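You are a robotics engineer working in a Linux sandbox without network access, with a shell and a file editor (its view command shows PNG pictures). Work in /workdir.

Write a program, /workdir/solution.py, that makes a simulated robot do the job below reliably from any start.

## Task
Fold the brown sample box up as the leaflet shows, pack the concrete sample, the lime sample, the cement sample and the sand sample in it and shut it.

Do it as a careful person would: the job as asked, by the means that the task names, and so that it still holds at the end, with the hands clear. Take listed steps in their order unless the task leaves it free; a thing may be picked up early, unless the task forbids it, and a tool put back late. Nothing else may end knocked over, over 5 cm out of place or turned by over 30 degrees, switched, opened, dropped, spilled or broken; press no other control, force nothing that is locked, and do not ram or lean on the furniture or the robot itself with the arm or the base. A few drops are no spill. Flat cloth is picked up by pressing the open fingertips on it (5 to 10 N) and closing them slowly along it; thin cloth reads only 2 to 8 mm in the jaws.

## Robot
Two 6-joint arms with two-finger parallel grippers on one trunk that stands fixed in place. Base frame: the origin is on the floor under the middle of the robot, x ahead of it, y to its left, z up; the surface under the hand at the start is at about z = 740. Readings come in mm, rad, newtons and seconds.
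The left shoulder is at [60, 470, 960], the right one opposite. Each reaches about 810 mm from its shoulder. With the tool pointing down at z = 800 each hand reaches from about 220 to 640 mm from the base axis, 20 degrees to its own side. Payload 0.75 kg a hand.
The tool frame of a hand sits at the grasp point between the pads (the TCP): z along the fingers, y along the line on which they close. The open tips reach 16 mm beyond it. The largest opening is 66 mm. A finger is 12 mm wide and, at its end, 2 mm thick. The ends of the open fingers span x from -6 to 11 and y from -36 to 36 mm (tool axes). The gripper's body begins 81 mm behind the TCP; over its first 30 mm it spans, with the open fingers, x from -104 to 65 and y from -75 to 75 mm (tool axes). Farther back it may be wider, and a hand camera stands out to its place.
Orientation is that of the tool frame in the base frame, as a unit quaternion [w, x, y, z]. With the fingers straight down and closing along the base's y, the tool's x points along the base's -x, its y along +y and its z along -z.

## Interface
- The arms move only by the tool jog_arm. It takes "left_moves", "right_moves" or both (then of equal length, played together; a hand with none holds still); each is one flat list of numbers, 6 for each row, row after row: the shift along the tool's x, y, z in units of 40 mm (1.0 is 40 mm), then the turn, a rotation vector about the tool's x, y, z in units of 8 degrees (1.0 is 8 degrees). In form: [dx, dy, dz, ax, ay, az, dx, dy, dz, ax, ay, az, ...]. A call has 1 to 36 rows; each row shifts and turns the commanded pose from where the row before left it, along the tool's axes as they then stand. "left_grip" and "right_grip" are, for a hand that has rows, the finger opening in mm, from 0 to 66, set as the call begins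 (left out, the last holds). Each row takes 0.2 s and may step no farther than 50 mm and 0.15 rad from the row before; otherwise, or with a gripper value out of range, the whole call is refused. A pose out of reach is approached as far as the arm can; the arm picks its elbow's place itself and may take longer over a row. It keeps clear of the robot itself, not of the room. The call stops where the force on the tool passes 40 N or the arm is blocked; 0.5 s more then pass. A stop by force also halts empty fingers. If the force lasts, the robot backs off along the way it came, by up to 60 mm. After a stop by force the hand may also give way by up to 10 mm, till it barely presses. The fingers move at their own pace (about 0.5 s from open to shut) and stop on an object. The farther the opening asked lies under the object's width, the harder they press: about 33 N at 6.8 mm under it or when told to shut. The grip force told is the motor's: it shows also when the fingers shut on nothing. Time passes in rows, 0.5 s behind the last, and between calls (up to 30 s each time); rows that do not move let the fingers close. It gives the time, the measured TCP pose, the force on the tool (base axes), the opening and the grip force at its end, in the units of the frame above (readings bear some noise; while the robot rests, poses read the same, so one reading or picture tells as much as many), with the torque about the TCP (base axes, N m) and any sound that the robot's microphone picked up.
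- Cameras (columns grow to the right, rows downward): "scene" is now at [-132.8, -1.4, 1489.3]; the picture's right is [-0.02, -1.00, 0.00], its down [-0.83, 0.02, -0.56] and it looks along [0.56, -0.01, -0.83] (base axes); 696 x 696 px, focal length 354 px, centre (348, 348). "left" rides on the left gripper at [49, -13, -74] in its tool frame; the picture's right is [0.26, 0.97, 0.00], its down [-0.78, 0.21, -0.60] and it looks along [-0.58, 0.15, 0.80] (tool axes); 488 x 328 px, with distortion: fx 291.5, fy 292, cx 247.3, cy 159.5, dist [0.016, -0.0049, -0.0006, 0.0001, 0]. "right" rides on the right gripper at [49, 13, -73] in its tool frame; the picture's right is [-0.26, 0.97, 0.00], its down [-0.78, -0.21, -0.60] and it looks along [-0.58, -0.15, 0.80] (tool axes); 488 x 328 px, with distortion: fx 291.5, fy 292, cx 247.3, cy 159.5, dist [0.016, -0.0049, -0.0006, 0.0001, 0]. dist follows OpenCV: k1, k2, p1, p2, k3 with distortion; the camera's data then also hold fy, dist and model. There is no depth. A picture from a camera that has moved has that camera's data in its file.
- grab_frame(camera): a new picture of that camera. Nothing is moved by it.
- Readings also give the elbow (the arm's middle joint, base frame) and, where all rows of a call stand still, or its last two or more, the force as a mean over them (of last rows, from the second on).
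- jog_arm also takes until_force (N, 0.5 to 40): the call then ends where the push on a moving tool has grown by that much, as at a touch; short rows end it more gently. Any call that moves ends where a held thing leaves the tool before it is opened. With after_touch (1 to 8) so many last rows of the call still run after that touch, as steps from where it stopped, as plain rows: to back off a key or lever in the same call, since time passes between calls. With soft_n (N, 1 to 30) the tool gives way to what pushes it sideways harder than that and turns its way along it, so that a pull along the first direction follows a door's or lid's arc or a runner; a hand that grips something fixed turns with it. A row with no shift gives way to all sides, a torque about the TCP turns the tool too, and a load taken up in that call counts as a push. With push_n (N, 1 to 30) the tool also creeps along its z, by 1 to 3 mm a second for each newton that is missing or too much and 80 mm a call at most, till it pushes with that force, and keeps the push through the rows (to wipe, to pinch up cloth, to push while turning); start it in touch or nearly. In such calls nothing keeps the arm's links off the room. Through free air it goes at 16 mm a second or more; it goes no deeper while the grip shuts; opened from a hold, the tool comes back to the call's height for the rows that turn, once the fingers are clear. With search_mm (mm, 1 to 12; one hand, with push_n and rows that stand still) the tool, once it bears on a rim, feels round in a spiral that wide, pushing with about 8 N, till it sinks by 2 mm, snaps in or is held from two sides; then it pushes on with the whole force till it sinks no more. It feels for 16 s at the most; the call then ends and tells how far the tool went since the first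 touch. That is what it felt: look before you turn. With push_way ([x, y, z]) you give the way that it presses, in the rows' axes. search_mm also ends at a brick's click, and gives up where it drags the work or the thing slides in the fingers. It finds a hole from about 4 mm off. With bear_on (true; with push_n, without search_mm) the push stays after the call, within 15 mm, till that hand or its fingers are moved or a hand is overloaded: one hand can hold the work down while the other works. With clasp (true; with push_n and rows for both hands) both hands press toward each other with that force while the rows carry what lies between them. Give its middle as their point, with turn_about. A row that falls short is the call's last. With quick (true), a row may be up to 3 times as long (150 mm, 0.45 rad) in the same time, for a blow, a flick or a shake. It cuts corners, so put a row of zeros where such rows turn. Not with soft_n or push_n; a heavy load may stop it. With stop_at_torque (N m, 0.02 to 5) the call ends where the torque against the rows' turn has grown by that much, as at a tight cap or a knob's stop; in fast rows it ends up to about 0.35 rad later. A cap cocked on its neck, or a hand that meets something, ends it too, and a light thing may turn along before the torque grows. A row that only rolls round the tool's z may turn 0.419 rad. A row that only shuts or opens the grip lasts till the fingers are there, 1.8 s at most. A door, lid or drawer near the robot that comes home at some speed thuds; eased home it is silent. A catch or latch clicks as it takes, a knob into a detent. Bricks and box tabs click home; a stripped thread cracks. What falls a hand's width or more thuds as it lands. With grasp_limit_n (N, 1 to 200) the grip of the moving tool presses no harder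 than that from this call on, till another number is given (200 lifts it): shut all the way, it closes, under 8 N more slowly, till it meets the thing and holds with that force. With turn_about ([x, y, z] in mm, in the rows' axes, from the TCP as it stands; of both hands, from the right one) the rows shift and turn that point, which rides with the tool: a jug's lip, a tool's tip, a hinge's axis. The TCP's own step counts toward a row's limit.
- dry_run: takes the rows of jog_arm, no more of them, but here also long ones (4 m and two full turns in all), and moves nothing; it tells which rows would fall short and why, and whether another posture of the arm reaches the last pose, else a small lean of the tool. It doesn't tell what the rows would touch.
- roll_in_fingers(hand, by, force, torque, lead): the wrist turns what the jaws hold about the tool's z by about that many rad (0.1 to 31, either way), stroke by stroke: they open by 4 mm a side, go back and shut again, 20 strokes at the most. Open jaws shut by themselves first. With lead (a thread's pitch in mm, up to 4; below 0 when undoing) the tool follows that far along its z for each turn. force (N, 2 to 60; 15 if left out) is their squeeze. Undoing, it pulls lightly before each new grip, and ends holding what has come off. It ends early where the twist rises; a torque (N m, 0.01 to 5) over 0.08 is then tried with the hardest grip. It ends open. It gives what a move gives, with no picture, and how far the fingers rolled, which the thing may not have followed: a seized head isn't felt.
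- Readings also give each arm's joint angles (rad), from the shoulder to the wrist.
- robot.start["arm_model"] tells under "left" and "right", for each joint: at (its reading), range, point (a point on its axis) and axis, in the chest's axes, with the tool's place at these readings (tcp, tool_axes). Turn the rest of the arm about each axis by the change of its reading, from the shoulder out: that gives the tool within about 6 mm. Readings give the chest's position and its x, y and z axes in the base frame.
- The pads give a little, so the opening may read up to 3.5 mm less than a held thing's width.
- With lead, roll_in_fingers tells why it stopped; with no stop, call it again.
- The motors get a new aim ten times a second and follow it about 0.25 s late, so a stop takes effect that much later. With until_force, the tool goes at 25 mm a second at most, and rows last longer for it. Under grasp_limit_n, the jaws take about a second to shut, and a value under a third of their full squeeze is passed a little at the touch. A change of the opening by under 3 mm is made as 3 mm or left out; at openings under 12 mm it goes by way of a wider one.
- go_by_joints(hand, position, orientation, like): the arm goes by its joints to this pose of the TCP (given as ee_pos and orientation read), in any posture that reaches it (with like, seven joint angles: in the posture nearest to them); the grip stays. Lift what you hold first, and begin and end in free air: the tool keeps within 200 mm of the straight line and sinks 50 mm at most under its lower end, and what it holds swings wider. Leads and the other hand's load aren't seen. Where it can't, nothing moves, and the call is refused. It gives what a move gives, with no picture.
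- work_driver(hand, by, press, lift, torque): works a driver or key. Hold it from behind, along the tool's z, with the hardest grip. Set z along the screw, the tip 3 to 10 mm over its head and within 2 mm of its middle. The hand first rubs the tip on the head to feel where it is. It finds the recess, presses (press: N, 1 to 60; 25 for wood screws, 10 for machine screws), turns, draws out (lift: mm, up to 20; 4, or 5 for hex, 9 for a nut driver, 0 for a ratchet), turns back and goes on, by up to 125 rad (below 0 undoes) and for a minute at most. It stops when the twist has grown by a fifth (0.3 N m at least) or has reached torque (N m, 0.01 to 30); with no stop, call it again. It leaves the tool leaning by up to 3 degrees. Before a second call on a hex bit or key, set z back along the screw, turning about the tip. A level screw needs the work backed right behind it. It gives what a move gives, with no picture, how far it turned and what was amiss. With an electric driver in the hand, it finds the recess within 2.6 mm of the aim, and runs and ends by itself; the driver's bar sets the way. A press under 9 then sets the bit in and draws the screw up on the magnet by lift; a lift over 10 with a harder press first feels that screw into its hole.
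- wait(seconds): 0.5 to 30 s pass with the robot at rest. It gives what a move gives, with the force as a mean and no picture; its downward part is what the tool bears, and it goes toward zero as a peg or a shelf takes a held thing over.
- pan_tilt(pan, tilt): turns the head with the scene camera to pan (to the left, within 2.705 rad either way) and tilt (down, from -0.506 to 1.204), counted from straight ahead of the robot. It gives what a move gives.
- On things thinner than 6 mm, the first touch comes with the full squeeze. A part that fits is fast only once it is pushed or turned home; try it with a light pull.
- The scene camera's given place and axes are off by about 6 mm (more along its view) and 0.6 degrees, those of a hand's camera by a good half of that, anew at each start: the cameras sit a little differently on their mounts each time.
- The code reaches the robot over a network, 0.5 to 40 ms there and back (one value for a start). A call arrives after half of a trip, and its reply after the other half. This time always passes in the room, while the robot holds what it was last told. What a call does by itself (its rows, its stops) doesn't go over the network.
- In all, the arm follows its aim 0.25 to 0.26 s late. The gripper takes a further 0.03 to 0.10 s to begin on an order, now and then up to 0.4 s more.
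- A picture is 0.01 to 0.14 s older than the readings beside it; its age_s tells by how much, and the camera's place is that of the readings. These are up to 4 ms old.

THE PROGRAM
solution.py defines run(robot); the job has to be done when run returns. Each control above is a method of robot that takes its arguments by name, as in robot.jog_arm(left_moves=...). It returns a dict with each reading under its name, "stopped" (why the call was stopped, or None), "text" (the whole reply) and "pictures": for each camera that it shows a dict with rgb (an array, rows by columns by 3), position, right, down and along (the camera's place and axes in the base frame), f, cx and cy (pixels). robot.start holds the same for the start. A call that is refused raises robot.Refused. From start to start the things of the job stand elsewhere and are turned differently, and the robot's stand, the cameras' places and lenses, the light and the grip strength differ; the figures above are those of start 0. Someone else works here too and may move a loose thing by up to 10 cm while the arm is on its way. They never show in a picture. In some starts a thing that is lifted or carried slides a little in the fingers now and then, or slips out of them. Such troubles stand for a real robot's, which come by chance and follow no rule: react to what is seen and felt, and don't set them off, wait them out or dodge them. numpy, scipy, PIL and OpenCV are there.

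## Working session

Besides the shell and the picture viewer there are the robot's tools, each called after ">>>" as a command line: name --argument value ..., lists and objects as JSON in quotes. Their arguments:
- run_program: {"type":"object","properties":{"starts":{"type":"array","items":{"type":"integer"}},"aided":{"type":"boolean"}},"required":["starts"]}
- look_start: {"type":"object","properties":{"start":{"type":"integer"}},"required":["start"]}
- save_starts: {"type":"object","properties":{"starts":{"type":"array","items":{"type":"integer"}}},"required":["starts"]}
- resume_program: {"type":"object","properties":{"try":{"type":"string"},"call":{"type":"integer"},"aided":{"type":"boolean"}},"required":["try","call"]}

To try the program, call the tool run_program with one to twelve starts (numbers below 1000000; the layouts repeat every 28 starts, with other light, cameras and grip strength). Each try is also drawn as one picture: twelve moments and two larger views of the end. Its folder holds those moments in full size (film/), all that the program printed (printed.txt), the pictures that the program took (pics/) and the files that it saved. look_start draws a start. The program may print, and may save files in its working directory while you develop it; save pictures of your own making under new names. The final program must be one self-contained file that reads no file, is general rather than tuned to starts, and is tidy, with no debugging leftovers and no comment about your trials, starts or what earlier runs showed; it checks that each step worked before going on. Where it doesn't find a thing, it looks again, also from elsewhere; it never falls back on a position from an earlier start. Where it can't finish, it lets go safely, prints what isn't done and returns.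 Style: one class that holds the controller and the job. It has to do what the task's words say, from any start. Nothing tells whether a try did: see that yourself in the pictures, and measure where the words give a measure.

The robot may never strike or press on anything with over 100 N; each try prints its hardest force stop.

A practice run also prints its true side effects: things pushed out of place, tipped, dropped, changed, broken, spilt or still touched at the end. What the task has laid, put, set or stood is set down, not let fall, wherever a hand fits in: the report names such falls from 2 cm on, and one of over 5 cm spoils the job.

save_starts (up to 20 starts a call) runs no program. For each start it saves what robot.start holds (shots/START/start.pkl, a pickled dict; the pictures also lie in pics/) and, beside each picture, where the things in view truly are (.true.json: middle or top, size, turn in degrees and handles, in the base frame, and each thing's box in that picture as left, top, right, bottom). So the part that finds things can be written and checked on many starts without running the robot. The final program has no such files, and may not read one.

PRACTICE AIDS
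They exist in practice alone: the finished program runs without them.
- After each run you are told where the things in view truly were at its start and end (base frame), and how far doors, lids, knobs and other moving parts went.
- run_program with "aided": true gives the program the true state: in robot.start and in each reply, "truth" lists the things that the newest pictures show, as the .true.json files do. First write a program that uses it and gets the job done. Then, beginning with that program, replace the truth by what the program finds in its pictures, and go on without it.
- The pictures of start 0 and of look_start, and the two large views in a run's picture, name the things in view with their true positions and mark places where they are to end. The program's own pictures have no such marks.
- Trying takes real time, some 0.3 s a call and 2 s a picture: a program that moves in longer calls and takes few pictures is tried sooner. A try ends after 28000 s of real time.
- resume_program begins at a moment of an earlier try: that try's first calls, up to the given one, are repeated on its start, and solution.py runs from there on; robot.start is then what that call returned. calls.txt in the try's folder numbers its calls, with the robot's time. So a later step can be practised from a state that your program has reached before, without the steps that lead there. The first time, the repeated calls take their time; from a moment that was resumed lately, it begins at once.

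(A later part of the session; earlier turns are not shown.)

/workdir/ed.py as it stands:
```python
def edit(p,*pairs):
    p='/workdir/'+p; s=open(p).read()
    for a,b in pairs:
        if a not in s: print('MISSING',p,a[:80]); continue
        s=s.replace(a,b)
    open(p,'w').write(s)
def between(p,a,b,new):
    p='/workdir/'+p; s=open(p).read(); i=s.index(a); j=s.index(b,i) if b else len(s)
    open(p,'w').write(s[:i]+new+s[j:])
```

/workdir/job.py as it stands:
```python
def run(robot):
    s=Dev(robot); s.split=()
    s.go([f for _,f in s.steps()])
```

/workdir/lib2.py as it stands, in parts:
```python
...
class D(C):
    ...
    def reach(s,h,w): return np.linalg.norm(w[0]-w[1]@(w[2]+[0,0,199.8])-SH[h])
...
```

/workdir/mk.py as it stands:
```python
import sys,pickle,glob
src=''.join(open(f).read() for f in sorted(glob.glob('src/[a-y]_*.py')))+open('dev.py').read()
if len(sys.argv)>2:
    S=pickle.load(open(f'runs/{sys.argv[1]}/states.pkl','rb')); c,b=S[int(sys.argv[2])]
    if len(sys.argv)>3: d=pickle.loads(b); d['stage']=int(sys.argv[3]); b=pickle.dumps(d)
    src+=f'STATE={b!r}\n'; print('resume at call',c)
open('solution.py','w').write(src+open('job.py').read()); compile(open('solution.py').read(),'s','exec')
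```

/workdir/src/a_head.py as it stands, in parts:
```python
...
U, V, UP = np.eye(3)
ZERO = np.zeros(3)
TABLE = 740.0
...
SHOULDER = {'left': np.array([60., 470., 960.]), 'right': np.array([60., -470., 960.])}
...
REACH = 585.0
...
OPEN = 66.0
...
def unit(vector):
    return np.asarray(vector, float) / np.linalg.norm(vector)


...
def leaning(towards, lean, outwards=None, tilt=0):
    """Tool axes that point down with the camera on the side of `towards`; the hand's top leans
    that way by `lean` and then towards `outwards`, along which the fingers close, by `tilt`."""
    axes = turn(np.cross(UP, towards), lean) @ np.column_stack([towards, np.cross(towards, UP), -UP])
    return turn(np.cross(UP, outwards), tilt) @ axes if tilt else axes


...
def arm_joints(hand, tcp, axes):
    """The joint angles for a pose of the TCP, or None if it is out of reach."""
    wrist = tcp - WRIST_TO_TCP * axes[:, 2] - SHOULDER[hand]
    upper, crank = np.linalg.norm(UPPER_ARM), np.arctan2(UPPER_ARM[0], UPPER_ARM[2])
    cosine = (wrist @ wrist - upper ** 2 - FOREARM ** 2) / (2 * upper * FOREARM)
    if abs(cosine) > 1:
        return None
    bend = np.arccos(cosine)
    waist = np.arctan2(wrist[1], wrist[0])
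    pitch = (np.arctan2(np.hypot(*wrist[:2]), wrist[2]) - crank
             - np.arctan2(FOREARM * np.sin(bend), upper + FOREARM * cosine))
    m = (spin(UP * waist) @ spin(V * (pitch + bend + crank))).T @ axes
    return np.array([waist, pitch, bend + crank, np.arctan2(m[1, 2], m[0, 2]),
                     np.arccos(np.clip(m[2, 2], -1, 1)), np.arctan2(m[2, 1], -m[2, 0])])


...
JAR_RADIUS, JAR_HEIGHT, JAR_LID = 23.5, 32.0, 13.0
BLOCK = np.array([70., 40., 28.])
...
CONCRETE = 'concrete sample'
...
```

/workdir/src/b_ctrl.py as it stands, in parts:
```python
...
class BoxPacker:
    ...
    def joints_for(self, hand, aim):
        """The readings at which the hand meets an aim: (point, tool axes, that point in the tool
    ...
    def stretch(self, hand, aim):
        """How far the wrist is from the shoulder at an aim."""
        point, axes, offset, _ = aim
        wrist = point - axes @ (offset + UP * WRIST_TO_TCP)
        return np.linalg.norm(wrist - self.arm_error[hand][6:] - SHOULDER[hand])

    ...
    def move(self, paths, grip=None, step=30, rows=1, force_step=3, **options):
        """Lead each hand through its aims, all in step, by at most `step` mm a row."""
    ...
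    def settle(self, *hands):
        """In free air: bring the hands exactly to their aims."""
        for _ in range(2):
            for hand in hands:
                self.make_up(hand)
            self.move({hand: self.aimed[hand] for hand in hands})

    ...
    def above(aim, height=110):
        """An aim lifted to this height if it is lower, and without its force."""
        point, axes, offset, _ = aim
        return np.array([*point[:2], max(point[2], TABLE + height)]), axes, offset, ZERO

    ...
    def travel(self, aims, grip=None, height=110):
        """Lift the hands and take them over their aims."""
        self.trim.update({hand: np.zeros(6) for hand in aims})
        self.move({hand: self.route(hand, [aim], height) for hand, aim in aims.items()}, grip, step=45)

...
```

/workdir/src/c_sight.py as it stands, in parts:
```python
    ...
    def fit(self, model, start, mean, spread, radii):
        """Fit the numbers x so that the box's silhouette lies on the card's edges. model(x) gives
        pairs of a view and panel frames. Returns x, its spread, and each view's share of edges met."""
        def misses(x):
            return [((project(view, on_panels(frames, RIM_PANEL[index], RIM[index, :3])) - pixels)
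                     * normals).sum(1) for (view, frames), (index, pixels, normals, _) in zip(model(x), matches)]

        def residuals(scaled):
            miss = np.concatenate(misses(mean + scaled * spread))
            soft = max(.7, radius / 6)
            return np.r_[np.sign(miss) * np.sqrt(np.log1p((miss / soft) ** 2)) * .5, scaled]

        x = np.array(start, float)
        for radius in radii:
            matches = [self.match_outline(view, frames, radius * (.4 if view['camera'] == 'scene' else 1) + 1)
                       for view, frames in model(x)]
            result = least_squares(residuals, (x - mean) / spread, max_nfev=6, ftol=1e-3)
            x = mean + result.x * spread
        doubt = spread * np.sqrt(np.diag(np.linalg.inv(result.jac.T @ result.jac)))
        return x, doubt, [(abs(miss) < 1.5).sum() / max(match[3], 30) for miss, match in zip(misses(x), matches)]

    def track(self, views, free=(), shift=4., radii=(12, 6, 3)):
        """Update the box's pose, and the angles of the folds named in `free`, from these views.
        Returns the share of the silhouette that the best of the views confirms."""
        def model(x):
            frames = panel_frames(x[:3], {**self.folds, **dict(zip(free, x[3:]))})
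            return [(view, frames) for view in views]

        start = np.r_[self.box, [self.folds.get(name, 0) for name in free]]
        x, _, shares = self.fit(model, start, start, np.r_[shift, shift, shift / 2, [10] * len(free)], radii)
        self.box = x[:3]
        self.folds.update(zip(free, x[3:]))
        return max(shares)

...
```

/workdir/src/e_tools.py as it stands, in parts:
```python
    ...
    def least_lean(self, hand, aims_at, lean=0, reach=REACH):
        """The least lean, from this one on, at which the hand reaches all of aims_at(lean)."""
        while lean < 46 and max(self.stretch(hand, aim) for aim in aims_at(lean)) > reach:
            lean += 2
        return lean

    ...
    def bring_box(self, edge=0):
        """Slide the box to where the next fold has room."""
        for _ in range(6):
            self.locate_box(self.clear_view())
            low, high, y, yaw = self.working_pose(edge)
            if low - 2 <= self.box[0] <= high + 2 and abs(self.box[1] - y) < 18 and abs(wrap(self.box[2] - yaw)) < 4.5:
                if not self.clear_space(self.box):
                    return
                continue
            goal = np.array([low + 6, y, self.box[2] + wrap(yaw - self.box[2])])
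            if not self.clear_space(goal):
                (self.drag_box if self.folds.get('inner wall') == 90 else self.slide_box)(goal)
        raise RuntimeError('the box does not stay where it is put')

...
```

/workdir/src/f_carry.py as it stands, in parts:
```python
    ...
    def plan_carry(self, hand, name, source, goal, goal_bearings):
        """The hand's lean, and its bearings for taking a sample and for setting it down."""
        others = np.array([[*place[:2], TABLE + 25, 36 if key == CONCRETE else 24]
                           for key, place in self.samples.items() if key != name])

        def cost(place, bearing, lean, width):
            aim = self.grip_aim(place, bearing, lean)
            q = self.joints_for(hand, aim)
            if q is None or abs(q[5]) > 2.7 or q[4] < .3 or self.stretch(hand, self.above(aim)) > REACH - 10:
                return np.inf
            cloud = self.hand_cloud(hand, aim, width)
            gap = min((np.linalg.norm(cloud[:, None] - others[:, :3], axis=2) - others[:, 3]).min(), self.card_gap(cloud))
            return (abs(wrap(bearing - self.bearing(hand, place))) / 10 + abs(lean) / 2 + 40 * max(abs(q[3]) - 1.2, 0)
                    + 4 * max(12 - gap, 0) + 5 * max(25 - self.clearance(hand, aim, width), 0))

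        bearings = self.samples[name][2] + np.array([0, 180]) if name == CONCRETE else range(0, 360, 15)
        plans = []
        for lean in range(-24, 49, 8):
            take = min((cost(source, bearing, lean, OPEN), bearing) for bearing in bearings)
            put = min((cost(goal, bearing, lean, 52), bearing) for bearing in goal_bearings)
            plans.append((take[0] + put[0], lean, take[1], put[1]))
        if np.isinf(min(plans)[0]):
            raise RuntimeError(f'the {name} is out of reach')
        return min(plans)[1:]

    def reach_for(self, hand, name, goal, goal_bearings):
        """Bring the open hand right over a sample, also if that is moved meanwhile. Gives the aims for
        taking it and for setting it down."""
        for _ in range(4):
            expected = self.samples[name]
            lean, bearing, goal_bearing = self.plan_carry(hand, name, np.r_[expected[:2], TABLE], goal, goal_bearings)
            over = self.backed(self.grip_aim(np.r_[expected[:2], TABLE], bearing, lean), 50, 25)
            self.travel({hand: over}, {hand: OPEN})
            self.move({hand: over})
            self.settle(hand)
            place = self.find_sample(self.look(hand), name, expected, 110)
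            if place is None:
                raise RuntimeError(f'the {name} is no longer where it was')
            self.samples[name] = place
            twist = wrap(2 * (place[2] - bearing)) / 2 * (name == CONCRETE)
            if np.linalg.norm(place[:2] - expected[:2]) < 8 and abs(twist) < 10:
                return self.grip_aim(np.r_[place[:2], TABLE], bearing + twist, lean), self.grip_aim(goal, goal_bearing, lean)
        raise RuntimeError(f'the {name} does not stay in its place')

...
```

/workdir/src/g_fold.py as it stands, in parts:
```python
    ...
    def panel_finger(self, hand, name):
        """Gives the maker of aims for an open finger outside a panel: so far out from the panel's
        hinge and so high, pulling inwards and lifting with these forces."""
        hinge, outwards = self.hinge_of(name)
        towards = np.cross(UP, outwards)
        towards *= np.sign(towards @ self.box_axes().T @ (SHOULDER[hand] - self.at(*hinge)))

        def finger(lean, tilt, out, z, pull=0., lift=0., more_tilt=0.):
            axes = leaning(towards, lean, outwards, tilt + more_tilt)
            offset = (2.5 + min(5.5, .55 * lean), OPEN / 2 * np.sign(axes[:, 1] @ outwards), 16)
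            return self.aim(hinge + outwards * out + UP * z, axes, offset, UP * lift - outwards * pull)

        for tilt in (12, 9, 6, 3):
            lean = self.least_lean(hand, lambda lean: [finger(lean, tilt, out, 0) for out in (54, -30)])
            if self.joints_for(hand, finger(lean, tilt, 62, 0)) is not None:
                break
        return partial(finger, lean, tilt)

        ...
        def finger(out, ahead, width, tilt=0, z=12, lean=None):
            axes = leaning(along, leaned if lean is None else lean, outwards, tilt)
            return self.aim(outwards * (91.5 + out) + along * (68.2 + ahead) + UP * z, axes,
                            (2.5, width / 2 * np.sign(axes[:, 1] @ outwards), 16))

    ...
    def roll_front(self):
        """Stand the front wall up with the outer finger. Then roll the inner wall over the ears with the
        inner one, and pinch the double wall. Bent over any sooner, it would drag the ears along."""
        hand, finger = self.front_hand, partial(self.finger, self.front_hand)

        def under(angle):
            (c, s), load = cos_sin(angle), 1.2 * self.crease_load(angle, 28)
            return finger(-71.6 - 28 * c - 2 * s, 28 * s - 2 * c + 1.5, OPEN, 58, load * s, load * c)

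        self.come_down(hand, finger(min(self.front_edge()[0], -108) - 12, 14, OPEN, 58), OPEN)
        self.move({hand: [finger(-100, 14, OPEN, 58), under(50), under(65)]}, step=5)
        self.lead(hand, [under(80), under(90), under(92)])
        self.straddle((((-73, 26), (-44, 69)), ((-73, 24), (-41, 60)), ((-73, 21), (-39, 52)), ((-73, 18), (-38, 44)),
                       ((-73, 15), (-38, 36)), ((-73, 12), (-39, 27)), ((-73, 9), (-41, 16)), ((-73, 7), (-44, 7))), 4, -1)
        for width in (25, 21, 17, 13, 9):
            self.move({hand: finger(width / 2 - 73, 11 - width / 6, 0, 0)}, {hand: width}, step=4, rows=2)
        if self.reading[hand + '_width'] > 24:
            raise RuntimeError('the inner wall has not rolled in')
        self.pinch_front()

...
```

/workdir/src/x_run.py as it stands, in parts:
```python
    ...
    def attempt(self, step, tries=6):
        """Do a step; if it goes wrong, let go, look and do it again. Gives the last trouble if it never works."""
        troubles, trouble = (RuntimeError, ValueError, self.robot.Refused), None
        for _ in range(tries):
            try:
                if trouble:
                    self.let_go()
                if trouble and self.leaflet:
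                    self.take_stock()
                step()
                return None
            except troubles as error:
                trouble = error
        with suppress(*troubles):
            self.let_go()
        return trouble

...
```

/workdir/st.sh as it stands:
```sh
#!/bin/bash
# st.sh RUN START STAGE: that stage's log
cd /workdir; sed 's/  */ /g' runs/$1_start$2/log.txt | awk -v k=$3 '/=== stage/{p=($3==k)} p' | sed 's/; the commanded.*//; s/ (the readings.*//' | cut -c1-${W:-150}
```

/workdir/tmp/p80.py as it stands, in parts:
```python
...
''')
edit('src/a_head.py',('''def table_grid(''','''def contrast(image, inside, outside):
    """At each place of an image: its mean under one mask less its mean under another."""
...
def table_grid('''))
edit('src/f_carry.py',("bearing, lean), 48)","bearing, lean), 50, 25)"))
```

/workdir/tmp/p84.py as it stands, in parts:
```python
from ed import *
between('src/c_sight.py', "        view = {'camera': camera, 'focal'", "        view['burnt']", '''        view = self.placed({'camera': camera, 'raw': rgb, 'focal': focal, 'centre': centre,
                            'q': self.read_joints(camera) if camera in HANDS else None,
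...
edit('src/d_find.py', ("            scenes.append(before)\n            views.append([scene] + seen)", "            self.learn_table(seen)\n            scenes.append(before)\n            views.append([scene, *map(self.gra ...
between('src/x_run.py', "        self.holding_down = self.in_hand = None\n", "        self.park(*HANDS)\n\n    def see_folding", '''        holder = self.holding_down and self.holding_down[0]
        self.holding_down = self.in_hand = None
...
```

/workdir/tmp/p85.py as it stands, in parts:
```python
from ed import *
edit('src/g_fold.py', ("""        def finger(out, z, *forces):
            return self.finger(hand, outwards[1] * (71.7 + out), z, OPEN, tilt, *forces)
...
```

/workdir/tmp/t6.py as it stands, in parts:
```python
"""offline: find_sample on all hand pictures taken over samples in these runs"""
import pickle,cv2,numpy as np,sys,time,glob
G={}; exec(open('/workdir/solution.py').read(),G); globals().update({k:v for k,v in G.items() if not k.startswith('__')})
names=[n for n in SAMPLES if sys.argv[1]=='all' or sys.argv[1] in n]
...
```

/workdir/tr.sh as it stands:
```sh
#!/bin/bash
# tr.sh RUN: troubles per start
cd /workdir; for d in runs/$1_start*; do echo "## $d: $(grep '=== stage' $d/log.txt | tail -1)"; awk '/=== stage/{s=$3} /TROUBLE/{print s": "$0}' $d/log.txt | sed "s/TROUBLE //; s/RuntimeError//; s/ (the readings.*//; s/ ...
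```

```bash
cd /workdir && W=150 ./st.sh 084 45 5 | grep -A32 -m1 "roll_front" | grep -v ^track; W=170 ./st.sh 084 50 9 | head -24; sed -n 1,62p src/h_shut.py
```

```text
[840] roll_front l(0,-79,28)e(0,6,2)F(0,-5,-8) fw=76 FE-=87 FE+=86 
[841] lead l(1,-77,28)e(1,1,-1)F(-1,-5,-7) fw=81 FE-=88 FE+=88 S+=81 
[842] lead l(2,-73,28)e(2,0,-1)F(-1,-5,-6) wt=51 fw=89 FE-=95 FE+=95 
[843] lead l(1,-72,30)e(1,1,1)F(1,-7,-4) fw=92 FE-=100 FE+=99 
[844] straddle l(0,-58,48)e(0,0,0)w52F(3,-5,3) fw=89 FE-=95 FE+=96 S-=82 
[845] straddle l(2,-56,42)e(2,1,0)w48F(0,-3,-4) wt=60 iw=3 fw=92 FE-=101 FE+=101 S+=82 
[846] straddle l(0,-55,41)e(0,1,5)w46F(5,-8,3) iw=13 S-=82 
[847] straddle l(-2,-55,36)e(-2,1,5)w43F(9,-11,10) iw=27 S-=83 S+=83 
[850] straddle l(-3,-55,23)e(-3,1,-2)w41F(3,-3,3) box(402,69,179.0,t0) wt=81 fw=87 iw=37 FE-=89 FE+=90 S-=88 S+=88 
[851] straddle l(-3,-55,21)e(-3,1,1)w37F(5,-7,4) wt=88 fw=88 FE+=91 
[853] straddle l(-3,-56,15)e(-3,1,3)w32F(5,-8,7) iw=44 wt=96 S-=90 S+=90 
[856] straddle l(2,-56,4)e(2,2,-3)w31F(0,-4,2) box(403,68,179.0,t0) iw=84 fw=84 wt=58 FE+=89 
[857] roll_front l(2,-58,3)e(2,3,-4)w28 iw=98 fw=85 wt=46 
[858] roll_front l(4,-59,2)e(4,4,-5)w27 box(402,69,180.0,t0) iw=105 wt=41 
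[858] roll_front l(4,-58,3)e(4,6,-5)w27 iw=107 wt=39 
[859] roll_front l(5,-59,3)e(5,8,-6)w27 box(401,69,180.0,t0) iw=108 wt=38 
[860] roll_front l(8,-60,3)e(8,8,-7)w27 box(399,71,-180.0,t0) iw=110 wt=36 
TROUBLE roll_front < fold_front RuntimeError('the inner wall has not rolled in')
[862] let_go l(9,-60,8)e(1,0,0)w38 box(398,71,-180.0,t0) fw=77 iw=62 wt=42 FE-=88 FE+=88 S+=84 S-=88 
[864] let_go l(8,-63,17)e(1,-3,-6)w38 box(398,71,-180.0,t4) fw=70 iw=69 wt=40 bw=4 FE+=86 
[865] let_go l(7,-63,25)e(0,-2,-3) box(398,71,-180.0,t0) iw=60 fw=57 wt=43 bw=0 FE-=85 FE+=85 
[867] let_go l(7,-64,127)e(0,-3,-3) S-=86 fw=51 
[868] let_go r(4,55,7)e(2,1,-3)w0 box(398,69,-180.0,t0) 
[869] let_go r(4,65,17)e(2,2,-5)w0 
[871] let_go r(4,69,20)e(2,1,-5)w0 
[873] let_go r(2,82,128)e(0,1,-2)w0 FE-=84 
=== stage 9 after call 585
[1096] lift_off l(7,-18,14)e(5,-5,-14)w0 box(397,66,179.0,t0) 
track ['scene'] 0.99 [ 398.8 65.2 -180.9] 
track ['scene'] 0.99 [ 399.1 65.2 -181. ] 
[1109] bear_down l(2,-13,3)e(2,-3,0)w0F(1,2,20) 
track ['scene'] 0.98 [ 399.3 65.3 -181.1] 
[1116] raise_back_wall r(-9,231,37)e(0,0,0) stopped in row 7 (right hand): the force on the tool passed its limit at 40 N
TROUBLE raise_back_wall RuntimeError('stopped in row 7 (right hand): the force on the tool passed its limit at 40 N
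[1118] let_go r(-5,225,28)e(1,2,-1) 
[1119] let_go r(-4,236,39)e(2,2,-1) 
[1120] let_go r(-5,239,43)e(2,2,0) 
[1122] let_go r(-6,254,130)e(0,3,0) 
[1123] let_go l(5,-16,3)e(2,-1,-5)w0 box(396,67,179.0,t0) lid=9 
[1124] let_go l(5,-21,18)e(2,-1,-4)w0 
[1125] let_go l(5,-22,23)e(2,-1,-4)w0 
[1127] let_go l(3,-28,128)e(0,0,-2)w0 
track ['scene'] 0.99 [ 397.7 66.3 -180.6] 
track ['scene'] 0.98 [ 396.9 66.4 -181. ] back wall=2 lid=6 
track ['scene'] 0.99 [ 397. 66.3 -181. ] back wall=1 lid=8 
track ['scene'] 0.98 [ 396.6 66.5 -181.1] back wall=3 lid=5 
track ['scene'] 0.98 [ 397. 66.3 -180.9] 
track ['scene'] 0.97 [ 397.2 66.3 -181. ] 
track ['scene'] 0.97 [ 397.4 66.3 -181.1] 
[1141] bear_down l(-1,-13,3)e(-1,-3,0)w0F(-1,2,18) 
    # ---------------------------------------------------------------- the lid

    def behind_lid(self, wall, lid, along, width, tilt, force):
        """An aim for a fingertip of the lid hand on the back of the lid, `along` from its hinge,
        with the back wall and the lid at these angles over the table."""
        way, normal = cos_sin(lid), cos_sin(lid + 90)
        v, z = np.array([71.7, CARD / 2]) + 43.1 * cos_sin(wall) + along * way - normal * CARD / 2
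        return self.finger(self.lid_hand, v, z, width, tilt, -force * normal[0], force * normal[1])

    def lid_end(self):
        """The place (v, z) of the crease between the lid and its flap."""
        wall = self.folds.get('back wall', 0)
        return np.array([71.7, 0]) + 43.1 * cos_sin(wall) + 133 * cos_sin(wall + self.folds.get('lid', 0))

    def see_lid(self, views):
        """Find the angles of the back wall and the lid, which may be far from what is expected of them."""
        sprung = [(wall, lid) for wall in range(0, 57, 14) for lid in range(0, 57, 14)]
        return self.choose_shape(views, BACK, sprung + [(70, 30), (70, 70), (75, 90), (88, 78), (88, 92)])

    def raise_back_wall(self):
        """Get a finger under the lid and push it up, until the back wall stands against the ears."""
        hand = self.lid_hand

        def under(angle, share):
            bend = self.folds.get('lid', 0)
            lid = angle + bend + share * (.64 * max(bend, 0) + 10)
            return self.behind_lid(angle, lid, 112, OPEN, np.interp(angle, (30, 90), (45, 30)), 1.2 * share)

        self.folding = BACK
        self.bring_box()
        self.hold_floor()
        v, z = self.lid_end()
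        self.come_down(hand, self.finger(hand, v + 32, max(z - 20, 12), OPEN, 45), OPEN)
        self.move({hand: [self.finger(hand, v + ahead, max(z - 25, 3), OPEN, 45) for ahead in (10, -18)]}, step=8)
        rest = self.folds.get('back wall', 0)
        self.move({hand: [under(angle, min((angle - rest) / 15, 1)) for angle in np.linspace(rest + 5, 70, 7)]}, step=8)
        self.lead(hand, [under(angle, 1) for angle in (78, 86, 91, 91)])
        self.wait(5)
        self.trim[hand] = np.zeros(6)
        self.move({hand: [under(angle, 0) for angle in (80, 65, 50, 35)] + [self.backed(under(35, 0), 90)]}, step=15)
        self.folds['back wall'] = 42
        self.see_lid([self.clear_view()])
        if not self.back_is_up():
            raise RuntimeError('the back wall has not come up')

    def cupped(self, tilt, push):
        """The lid hand's aim with its outer fingertip behind the back wall; the less it is tilted,
        the lower its inner fingertip holds the lid."""
        return self.finger(self.lid_hand, 72, min(26 + tilt / 2, 38), OPEN, tilt, push, -3)

    def lay_lid_over(self):
        """Push the back wall upright, and the lid over the box."""
        hand, wall, bend = self.lid_hand, self.folds['back wall'], max(self.folds['lid'], 0)
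        self.bear_down(self.front_hand, self.finger(self.front_hand, -65, 46, -36, 56, 0, -8), 36)
        if wall + bend < 72:
            self.come_down(hand, self.finger(hand, self.lid_end()[0] + 85, 90, -70, 45), OPEN)
            way = [self.behind_lid(angle, angle * 1.1 + bend, 105, -70, 45, 1)
                   for angle in np.linspace(wall - 10, 90, 6) if angle + bend < 100]
            way += [self.behind_lid(91, lid, along, -70, 45, 3) for lid, along in ((108, 100), (112, 58), (125, 58), (138, 58))
                    if lid > 90 + bend]
            self.move({hand: way}, step=10)
        else:
```

```bash
cd /workdir && cat > tmp/p86.py <<'E'
from ed import *
edit('src/a_head.py', ('''    """The joint angles for a pose of the TCP, or None if it is out of reach."""''', '''    """The joint angles for a pose of the TCP, or None if it is well out of reach."""'''),
 ("    if abs(cosine) > 1:\n        return None\n    bend = np.arccos(cosine)\n", "    if not -1 < cosine < 1.1:\n        return None\n    cosine = min(cosine, 1)\n    bend = np.arccos(cosine)\n"))
edit('src/g_fold.py', ("            if self.joints_for(hand, finger(lean, tilt, 62, 0)) is not None:\n", "            outermost = finger(lean, tilt, 62, 0)\n            if self.joints_for(hand, outermost) is not None and self.stretch(hand, outermost) < REACH + 20:\n"),
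 ("((-73, 12), (-39, 27)), ((-73, 9), (-41, 16)), ((-73, 7), (-44, 7))), 4, -1)\n        for width in (25, 21, 17, 13, 9):", "((-73, 12), (-39, 27)), ((-73, 11), (-43, 19)), ((-73, 11), (-48, 13))), 4, -1)\n        for width in (21, 17, 13, 9):"),
 ("self.reading[hand + '_width'] > 24:", "self.reading[hand + '_width'] > 22:"))
edit('src/h_shut.py', ("max(z - 25, 3), OPEN, 45)", "max(z - 25, z / 3, 4), OPEN, 45)"))
edit('src/f_carry.py', ('''"""The hand's lean, and its bearings for taking a sample and for setting it down."""''', '''"""The hand's lean, and its bearings for taking a sample and for setting it down; None if there are none."""'''),
 ("""        if np.isinf(min(plans)[0]):
            raise RuntimeError(f'the {name} is out of reach')
        return min(plans)[1:]
""", '''        return None if np.isinf(min(plans)[0]) else min(plans)[1:]

    def draw_nearer(self, hand, name):
        """Press on the top of a sample that stands too far out to be gripped, and slide it towards the shoulder."""
        def press(lean, shift, z=0, force=ZERO):
            return top + way * shift + UP * z, leaning(way, lean), (8, 0, 16), force

        top = np.r_[self.samples[name][:2], TABLE + (BLOCK[2] if name == CONCRETE else JAR_HEIGHT)]
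        way = (SHOULDER[hand] - top) * [1, 1, 0]
        if np.linalg.norm(way) < 540:
            raise RuntimeError(f'the {name} is out of reach')
        way = unit(way)
        press = partial(press, self.least_lean(hand, lambda lean: [self.above(press(lean, 0))], 10, REACH - 20))
        self.travel({hand: press(0, 20)}, {hand: 0})
        self.move({hand: press(0, 20)})
        self.settle(hand)
        self.move({hand: [press(0), press(0, 0, -5 * UP), press(55, 0, 2 * way - 5 * UP), press(55), press(55, 40)]}, step=8)
        self.samples[name][:2] += 50 * way[:2]
'''),
 ("""        for _ in range(4):
            expected = self.samples[name]
            lean, bearing, goal_bearing = self.plan_carry(hand, name, np.r_[expected[:2], TABLE], goal, goal_bearings)
""", """        for _ in range(6):
            expected = self.samples[name]
            plan = self.plan_carry(hand, name, np.r_[expected[:2], TABLE], goal, goal_bearings)
            if plan is None:
                self.draw_nearer(hand, name)
                continue
            lean, bearing, goal_bearing = plan
"""))
E
PYTHONPATH=. python3 tmp/p86.py && python3 mk.py 084_start46 10
```

```text
resume at call 603
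```

>>> resume_program --try "084_start46" --call 603 --aided true

```text
start 46: the program ran to its end; ended at 1143 s after 17 calls; force stops 0; side effects: none; picture: runs/085_start46/film.png
truly, at the start (base frame, mm): brown sample box middle [486.0, -92.0, 741.0], turned 140.0 degrees; concrete sample middle [667.0, -407.0, 754.0], turned 75.0 degrees; brown sample box inside top [485.0, -94.0, 743.0], turned 140.0 degrees; lime sample middle [484.0, 342.0, 756.0], turned -167.0 degrees; cement sample middle [529.0, -417.0, 756.0], turned 71.0 degrees; sand sample middle [616.0, 256.0, 756.0], turned 174.0 degrees; brown sample box lid middle [368.0, -230.0, 741.0], turned to 0.0 degrees (shut 90.0, open 0.0); brown sample box back wall middle [425.0, -163.0, 741.0], turned to -0.0 degrees (shut 90.0, open 0.0); brown sample box right lid wing middle [288.0, -165.0, 741.0], turned to 0.0 degrees (shut 90.0, open 0.0); brown sample box right back ear middle [340.0, -89.0, 741.0], turned to 0.0 degrees (shut 90.0, open 0.0); brown sample box lid flap middle [314.0, -294.0, 741.0], turned to 0.0 degrees (shut 90.0, open 0.0); brown sample box left lid wing middle [445.0, -299.0, 741.0], turned to 0.0 degrees (shut 90.0, open 0.0); brown sample box left back ear middle [512.0, -236.0, 741.0], turned to 0.0 degrees (shut 90.0, open 0.0); brown sample box right side middle [400.0, -19.0, 741.0], turned to 0.0 degrees (shut 90.0, open 0.0); brown sample box left side middle [572.0, -166.0, 741.0], turned to 0.0 degrees (shut 90.0, open 0.0); brown sample box right front ear middle [462.0, 54.0, 741.0], turned to -0.0 degrees (shut 90.0, open 0.0)
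truly, at the end (base frame, mm): brown sample box middle [395.0, 9.0, 741.0], turned 180.0 degrees; concrete sample middle [667.0, -407.0, 754.0], turned 75.0 degrees; brown sample box inside top [395.0, 7.0, 743.0], turned 180.0 degrees; lime sample middle [514.0, 349.0, 756.0], turned -163.0 degrees; cement sample middle [511.0, -428.0, 756.0], turned 65.0 degrees; sand sample middle [588.0, 410.0, 756.0], turned -171.0 degrees; brown sample box lid flap middle [395.0, -174.0, 887.0], turned to 60.8 degrees (shut 90.0, open 0.0); brown sample box right lid wing middle [310.0, -128.0, 831.0], turned to 99.2 degrees (shut 90.0, open 0.0); brown sample box lid middle [395.0, -139.0, 819.0], turned to 14.4 degrees (shut 90.0, open 0.0); brown sample box left lid wing middle [479.0, -128.0, 831.0], turned to 99.6 degrees (shut 90.0, open 0.0)
truly, parts that move: brown sample box lid turns from 90 (shut) to 0 (open) degrees: 0 at the start, -0.4 to 36.7 on the way, 14.4 at the end; brown sample box back wall turns from 90 (shut) to 0 (open) degrees: -0 at the start, -1.3 to 83.4 on the way, 36.7 at the end; brown sample box right lid wing turns from 90 (shut) to 0 (open) degrees: 0 at the start, 0 to 172 on the way, 99.2 at the end; brown sample box right back ear turns from 90 (shut) to 0 (open) degrees: 0 at the start, -18.2 to 159.5 on the way, 91.1 at the end; brown sample box lid flap turns from 90 (shut) to 0 (open) degrees: 0 at the start, 0 to 108.5 on the way, 60.8 at the end; brown sample box left lid wing turns from 90 (shut) to 0 (open) degrees: 0 at the start, 0 to 172 on the way, 99.6 at the end; brown sample box left back ear turns from 90 (shut) to 0 (open) degrees: 0 at the start, -12.6 to 162.7 on the way, 90.1 at the end; brown sample box right side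 turns from 90 (shut) to 0 (open) degrees: 0 at the start, 0 to 142.4 on the way, 89.2 at the end
```

```bash
cd /workdir && W=150 ./st.sh 085 46 10 | head -50; ./tr.sh 085
```

```text
=== stage 10 after call 603
track ['scene'] 0.87 [409. 72.3 180.5] 
track ['scene'] 0.88 [409.2 72.3 180.3] 
[1130] drag_box l(-1,-69,26)e(-1,-1,0)w9 box(404,72,-179.0,t6) 
[1133] drag_box l(-2,-70,27)e(-2,-2,1)w9 box(396,11,-180.0,t6) 
[1134] lead l(-1,-67,26)e(-1,0,0)w9 box(394,8,180.0,t6) 
[1134] lead l(0,-67,25)e(0,1,-1)w9 box(395,8,-180.0,t6) 
[1136] drag_box l(0,-67,25)e(0,1,-1)w9 
[1137] drag_box l(0,-67,25)e(0,1,-1)w28 box(395,9,180.0,t0) bw=37 
[1139] drag_box l(1,-67,77)e(1,1,-3)w28 
track ['scene'] 0.95 [399. 6.5 179.8] 
TROUBLE travel < draw_nearer < reach_for < carry < set_aside < pack TypeError("unsupported operand type(s) for -: 'tuple' and 'tuple'")
, aim in aims.items()}, grip, step=45)
 ~~~~~~~~~^^^^^^^^^^^^^^^^^^^^^^^^^^^^^^^^^^^^^^^^^^^^^^^^^^^^^^^^^^^^^^^^^^^^^^^^^^^^^^^^^^^^^^
 File "solution.py", line 1938, in move
 try: super().move(paths, *a, **k)
 ~~~~~~~~~~~~^^^^^^^^^^^^^^^^
 File "solution.py", line 365, in move
 point0, twist = point0 + axes0 @ (offset - offset0), turn_between(axes0, axes)
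 ~~~~~~~^~~~~~~~~
TypeError: unsupported operand type(s) for -: 'tuple' and 'tuple'

## runs/085_start46: === stage 10 after call 603
10: travel<draw_nearer<reach_for<carry<set_aside<pack TypeError("unsupported operand type(s) for -: 'tuple' and 'tuple'")
```

```bash
cd /workdir && sed -i 's/return top + way \* shift + UP \* z, leaning(way, lean), (8, 0, 16), force/return top + way * shift + UP * z, leaning(way, lean), TIP + 5.5 * U, force/' src/f_carry.py && python3 mk.py 084_start46 10
```

```text
resume at call 603
```

>>> resume_program --try "084_start46" --call 603 --aided true

```text
start 46: the program ran to its end; ended at 1424 s after 181 calls; force stops 0; side effects: none; picture: runs/086_start46/film.png
truly, at the start (base frame, mm): brown sample box middle [486.0, -92.0, 741.0], turned 140.0 degrees; concrete sample middle [667.0, -407.0, 754.0], turned 75.0 degrees; brown sample box inside top [485.0, -94.0, 743.0], turned 140.0 degrees; lime sample middle [484.0, 342.0, 756.0], turned -167.0 degrees; cement sample middle [529.0, -417.0, 756.0], turned 71.0 degrees; sand sample middle [616.0, 256.0, 756.0], turned 174.0 degrees; brown sample box lid middle [368.0, -230.0, 741.0], turned to 0.0 degrees (shut 90.0, open 0.0); brown sample box back wall middle [425.0, -163.0, 741.0], turned to -0.0 degrees (shut 90.0, open 0.0); brown sample box right lid wing middle [288.0, -165.0, 741.0], turned to 0.0 degrees (shut 90.0, open 0.0); brown sample box right back ear middle [340.0, -89.0, 741.0], turned to 0.0 degrees (shut 90.0, open 0.0); brown sample box lid flap middle [314.0, -294.0, 741.0], turned to 0.0 degrees (shut 90.0, open 0.0); brown sample box left lid wing middle [445.0, -299.0, 741.0], turned to 0.0 degrees (shut 90.0,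 open 0.0); brown sample box left back ear middle [512.0, -236.0, 741.0], turned to 0.0 degrees (shut 90.0, open 0.0); brown sample box right side middle [400.0, -19.0, 741.0], turned to 0.0 degrees (shut 90.0, open 0.0); brown sample box left side middle [572.0, -166.0, 741.0], turned to 0.0 degrees (shut 90.0, open 0.0); brown sample box right front ear middle [462.0, 54.0, 741.0], turned to -0.0 degrees (shut 90.0, open 0.0)
truly, at the end (base frame, mm): brown sample box inside top [391.0, 22.0, 743.0], turned -180.0 degrees; sand sample middle [430.0, 49.0, 759.0], turned 99.0 degrees
truly, parts that move: brown sample box lid turns from 90 (shut) to 0 (open) degrees: 0 at the start, 0 to 95.5 on the way, 93.9 at the end; brown sample box back wall turns from 90 (shut) to 0 (open) degrees: -0 at the start, -0 to 90.6 on the way, 87.2 at the end; brown sample box right lid wing turns from 90 (shut) to 0 (open) degrees: 0 at the start, 0 to 99.3 on the way, 99.1 at the end; brown sample box right back ear turns from 90 (shut) to 0 (open) degrees: 0 at the start, 0 to 0 on the way, 0 at the end; brown sample box lid flap turns from 90 (shut) to 0 (open) degrees: 0 at the start, 0 to 128.3 on the way, 84.1 at the end; brown sample box left lid wing turns from 90 (shut) to 0 (open) degrees: 0 at the start, 0 to 99.6 on the way, 99.5 at the end; brown sample box left back ear turns from 90 (shut) to 0 (open) degrees: 0 at the start, 0 to 0 on the way, 0 at the end; brown sample box right side turns from 90 (shut) to 0 (open) degrees: 0 at the start, 0 to 89.7 on the way, 89.7 at the end
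```

```bash
cd /workdir; W=150 ./st.sh 086 46 10 | head -36 | tail -27; ./tr.sh 086
```

```text
[1139] drag_box l(0,-68,76)e(0,-1,-4)w28 
track ['scene'] 0.98 [400.3 6.8 179.6] 
[1148] draw_nearer r(-279,419,36)e(8,1,-12)w0 
[1154] draw_nearer r(-232,422,65)e(0,-1,-3)w0 
[1159] reach_for r(-221,461,50)e(7,2,-10) 
[1170] reach_for r(-224,399,57)e(6,1,-12) 
[1173] carry r(-228,417,24)e(-1,1,5) 
[1176] carry r(-227,417,21)e(0,1,2)w39 
[1177] carry r(-227,418,60)e(0,2,-2)w39 
[1182] carry r(-186,372,46)e(9,2,-16)w39 
[1184] carry r(-196,370,37)e(-2,0,4)w39 
[1187] carry r(-194,372,21)e(0,1,2)w39F(5,2,8) 
[1189] carry r(-193,372,16)e(1,1,-3)w49F(-1,0,3) 
[1190] carry r(-193,372,75)e(1,1,-5)w49 
[1192] reach_for r(-163,379,59)e(7,2,-10) 
[1196] carry r(-195,372,20)e(0,1,1) 
[1199] carry r(-195,372,19)e(0,1,0)w39 
[1200] carry r(-194,372,58)e(1,1,-4)w39 
[1207] carry r(42,30,82)e(5,3,-12)w39 
[1210] carry r(38,27,39)e(1,0,3)w39 
[1212] carry r(38,27,23)e(1,0,1)w39F(-1,-2,4) 
[1214] carry r(40,29,19)e(3,2,-3)w49F(6,9,2) 
[1215] carry r(38,27,77)e(1,0,-3)w49 
track ['scene'] 0.98 [400.4 6.9 179.6] 
[1224] reach_for l(-83,-351,60)e(4,-3,-9) 
[1228] carry l(-113,-343,19)e(1,0,0) 
[1231] carry l(-114,-343,18)e(0,-1,-1)w45 
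## runs/086_start46: === stage 12 after call 784
```

```bash
cd /workdir && sed -n 62,160p src/h_shut.py; grep -n "self.score\|self.doubt\|self.shares" src/*.py dev.py tmp/t6.py | cut -c1-140
```

```text
        else:
            way = [self.behind_lid(angle, angle, -7, OPEN, 56, 2) for angle in np.linspace(wall - 8, 90, 6)]
            self.come_down(hand, self.finger(hand, 165, 34, OPEN, 56), OPEN)
            self.move({hand: way + [self.cupped(48, 2)]}, step=5)
        self.lead(hand, [self.cupped(tilt, 2) for tilt in (42, 34, 29)])
        self.move({self.front_hand: [self.finger(self.front_hand, v, z, -36, 56) for v, z in ((-66, 49), (-76, 54), (-112, 60))]}, step=10)
        self.holding_down = None
        self.folds.update({'back wall': 90, 'lid': 65, 'flap': 58})

    def lower_lid(self, tilt, angle):
        """Tilt the lid hand on until the lid is seen at this angle. Returns the hand's tilt."""
        for _ in range(4):
            self.track([self.look('scene')], ['lid', 'flap'])
            if self.folds['lid'] > angle - 2:
                break
            tilt -= .8 * min(angle - self.folds['lid'], 8)
            self.lead(self.lid_hand, [self.cupped(tilt, 2)])
        return tilt

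    def tuck_flap(self, tilt):
        """Sweep the flap's edge in over the front wall, and lower it into the box along the fingers."""
        front, back = self.front_hand, self.lid_hand

        def ramp(v, z, push=0):
            return self.finger(front, v, z, -4, 35, push)

        self.move({front: ramp(-112, 66)}, {front: 0}, step=12)
        tilt = self.lower_lid(tilt, 68)
        high = np.clip(self.lid_end()[1] - 26, 52, 66)
        self.move({front: ramp(-96, high)}, step=8)
        self.settle(front)
        self.move({front: [ramp(-82, high - 2, 1), ramp(-71, 52, 3), ramp(-58, 50, 4), ramp(-55, 47, 4)],
                   back: [self.cupped(tilt, push) for push in (2, 3, 4, 4)]}, step=3, force_step=1.5)
        self.lead(front, [ramp(-55, 47, 4)])
        for tilt in np.linspace(tilt - 4, min(tilt - 16, 10), 4):
            self.make_up(back)
            self.move({back: self.cupped(tilt, 4), front: ramp(-57, 47, 3)}, step=3)
            if self.reading[back + '_contact_force'][2] > 20:
                break
        self.trim[front] = np.zeros(6)
        self.move({front: ramp(-70, 59), back: self.cupped(tilt, 1)}, step=3, force_step=2)
        self.move({front: [ramp(-90, 70), ramp(-95, 95)]}, step=12)
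        self.trim[back] = np.zeros(6)
        self.move({back: [self.finger(back, 79, 58, OPEN, 14), self.finger(back, 100, 110, OPEN, 14)]}, step=10)
        self.folds.update({'back wall': 86, 'lid': 90, 'flap': 88})

    def press_lid(self):
        """Press the lid's end flush with the walls, and give the creases time to set."""
        def press(z):
            return self.aim((0, -46, z), leaning(-V, 20), (8, 0, 16))

        hand = self.front_hand
        self.come_down(hand, press(self.lid_end()[1] + 14), 50, 9)
        for z in (60, 54, 49, 46, 45):
            self.lead(hand, [press(z)])
            if self.reading[hand + '_contact_force'][2] > 14:
                break
        self.wait(20)
        self.lift_off(hand)
        self.folds.update({'back wall': 87, 'lid': 93})

    def lid_gape(self, views):
        """By how many degrees the lid is from lying level."""
        self.locate_box(views[0], 0)
        if self.see_lid(views) < .6:
            raise RuntimeError('the box is not where it can be made out')
        return 180 - self.folds['back wall'] - self.folds['lid']

    def tuck_flap_again(self, gape):
        """Take the lid as it lies, with the flap's edge caught on the front wall, and tuck that in."""
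        self.come_down(self.front_hand, self.finger(self.front_hand, -112, 66, -4, 35), 0, 9)
        self.come_down(self.lid_hand, self.finger(self.lid_hand, 86, 44, OPEN, gape + 10), OPEN, 9)
        self.lead(self.lid_hand, [self.cupped(gape + 7, 1)])
        self.tuck_flap(gape + 7)

    def shut(self):
        """Shut the lid, and see that it stays so."""
        if not self.back_is_up():
            self.raise_back_wall()
        if (gape := self.lid_gape([self.clear_view()])) > 30:
            self.bring_box()
            self.lay_lid_over()
            self.tuck_flap(29)
            gape = self.lid_gape([self.clear_view()])
        if gape < 13:
            self.press_lid()
            self.wait(10)
            gape = self.lid_gape([self.clear_view(), self.inspect(self.lid_hand, 0, 20, elevation=35)])
            self.park(*HANDS)
            if gape < 5 and self.folds['back wall'] > 80:
                return
        if 9 < gape <= 30:
            self.tuck_flap_again(gape)
        raise RuntimeError('the lid has not stayed shut')

src/d_find.py:42:        self.score = score
src/d_find.py:147:        x, self.doubt, shares = self.fit(model, mean, mean, spread, (60, 45, 30, 20, 12, 6, 3, 3))
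src/d_find.py:148:        self.shares = shares
```

```bash
cd /workdir && cat > tmp/p87.py <<'E'
from ed import *
edit('src/d_find.py', ("        self.score = score\n", ""), ("        x, self.doubt, shares = ", "        x, shares = "), ("        self.shares = shares\n", ""))
edit('src/c_sight.py', ("        doubt = spread * np.sqrt(np.diag(np.linalg.inv(result.jac.T @ result.jac)))\n", ""), ("return x, doubt, [", "return x, ["),
     ("Returns x, its spread, and each view's", "Returns x, and each view's"), ("x, _, shares = self.fit", "x, shares = self.fit"))
edit('src/x_run.py', ("(RuntimeError, ValueError, self.robot.Refused), None", "(RuntimeError, ValueError, LookupError, cv2.error, self.robot.Refused), None"))
E
PYTHONPATH=. python3 tmp/p87.py && grep -n "self.fit(" src/*.py | cut -c1-100; python3 mk.py && N=1 python3 mock.py 9 2>&1 | tail -1 | cut -c1-300; python3 -m pyflakes solution.py 2>&1 | head
```

```text
src/c_sight.py:124:        x, shares = self.fit(model, start, start, np.r_[shift, shift, shift / 2, 
src/d_find.py:146:        x, shares = self.fit(model, mean, mean, spread, (60, 45, 30, 20, 12, 6, 3,
9 t=1193 {'1travel q4': '1.34/1.6', '2travel q4': '0.76/1.7', '3travel q4': '0.75/1.7', '4travel q4': '0.86/-1.7', '5travel q4': '0.86/-1.7', '5roll_front q4': '0.89/1.6', '5lead q4': '0.87/1.6', '5straddle q4': '0.85/1.6', '8travel q4': '0.82/-1.7', '11settle q4': '0.79/1.6', '11bear_down q4': '0.7
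python3.13: No module named pyflakes
```

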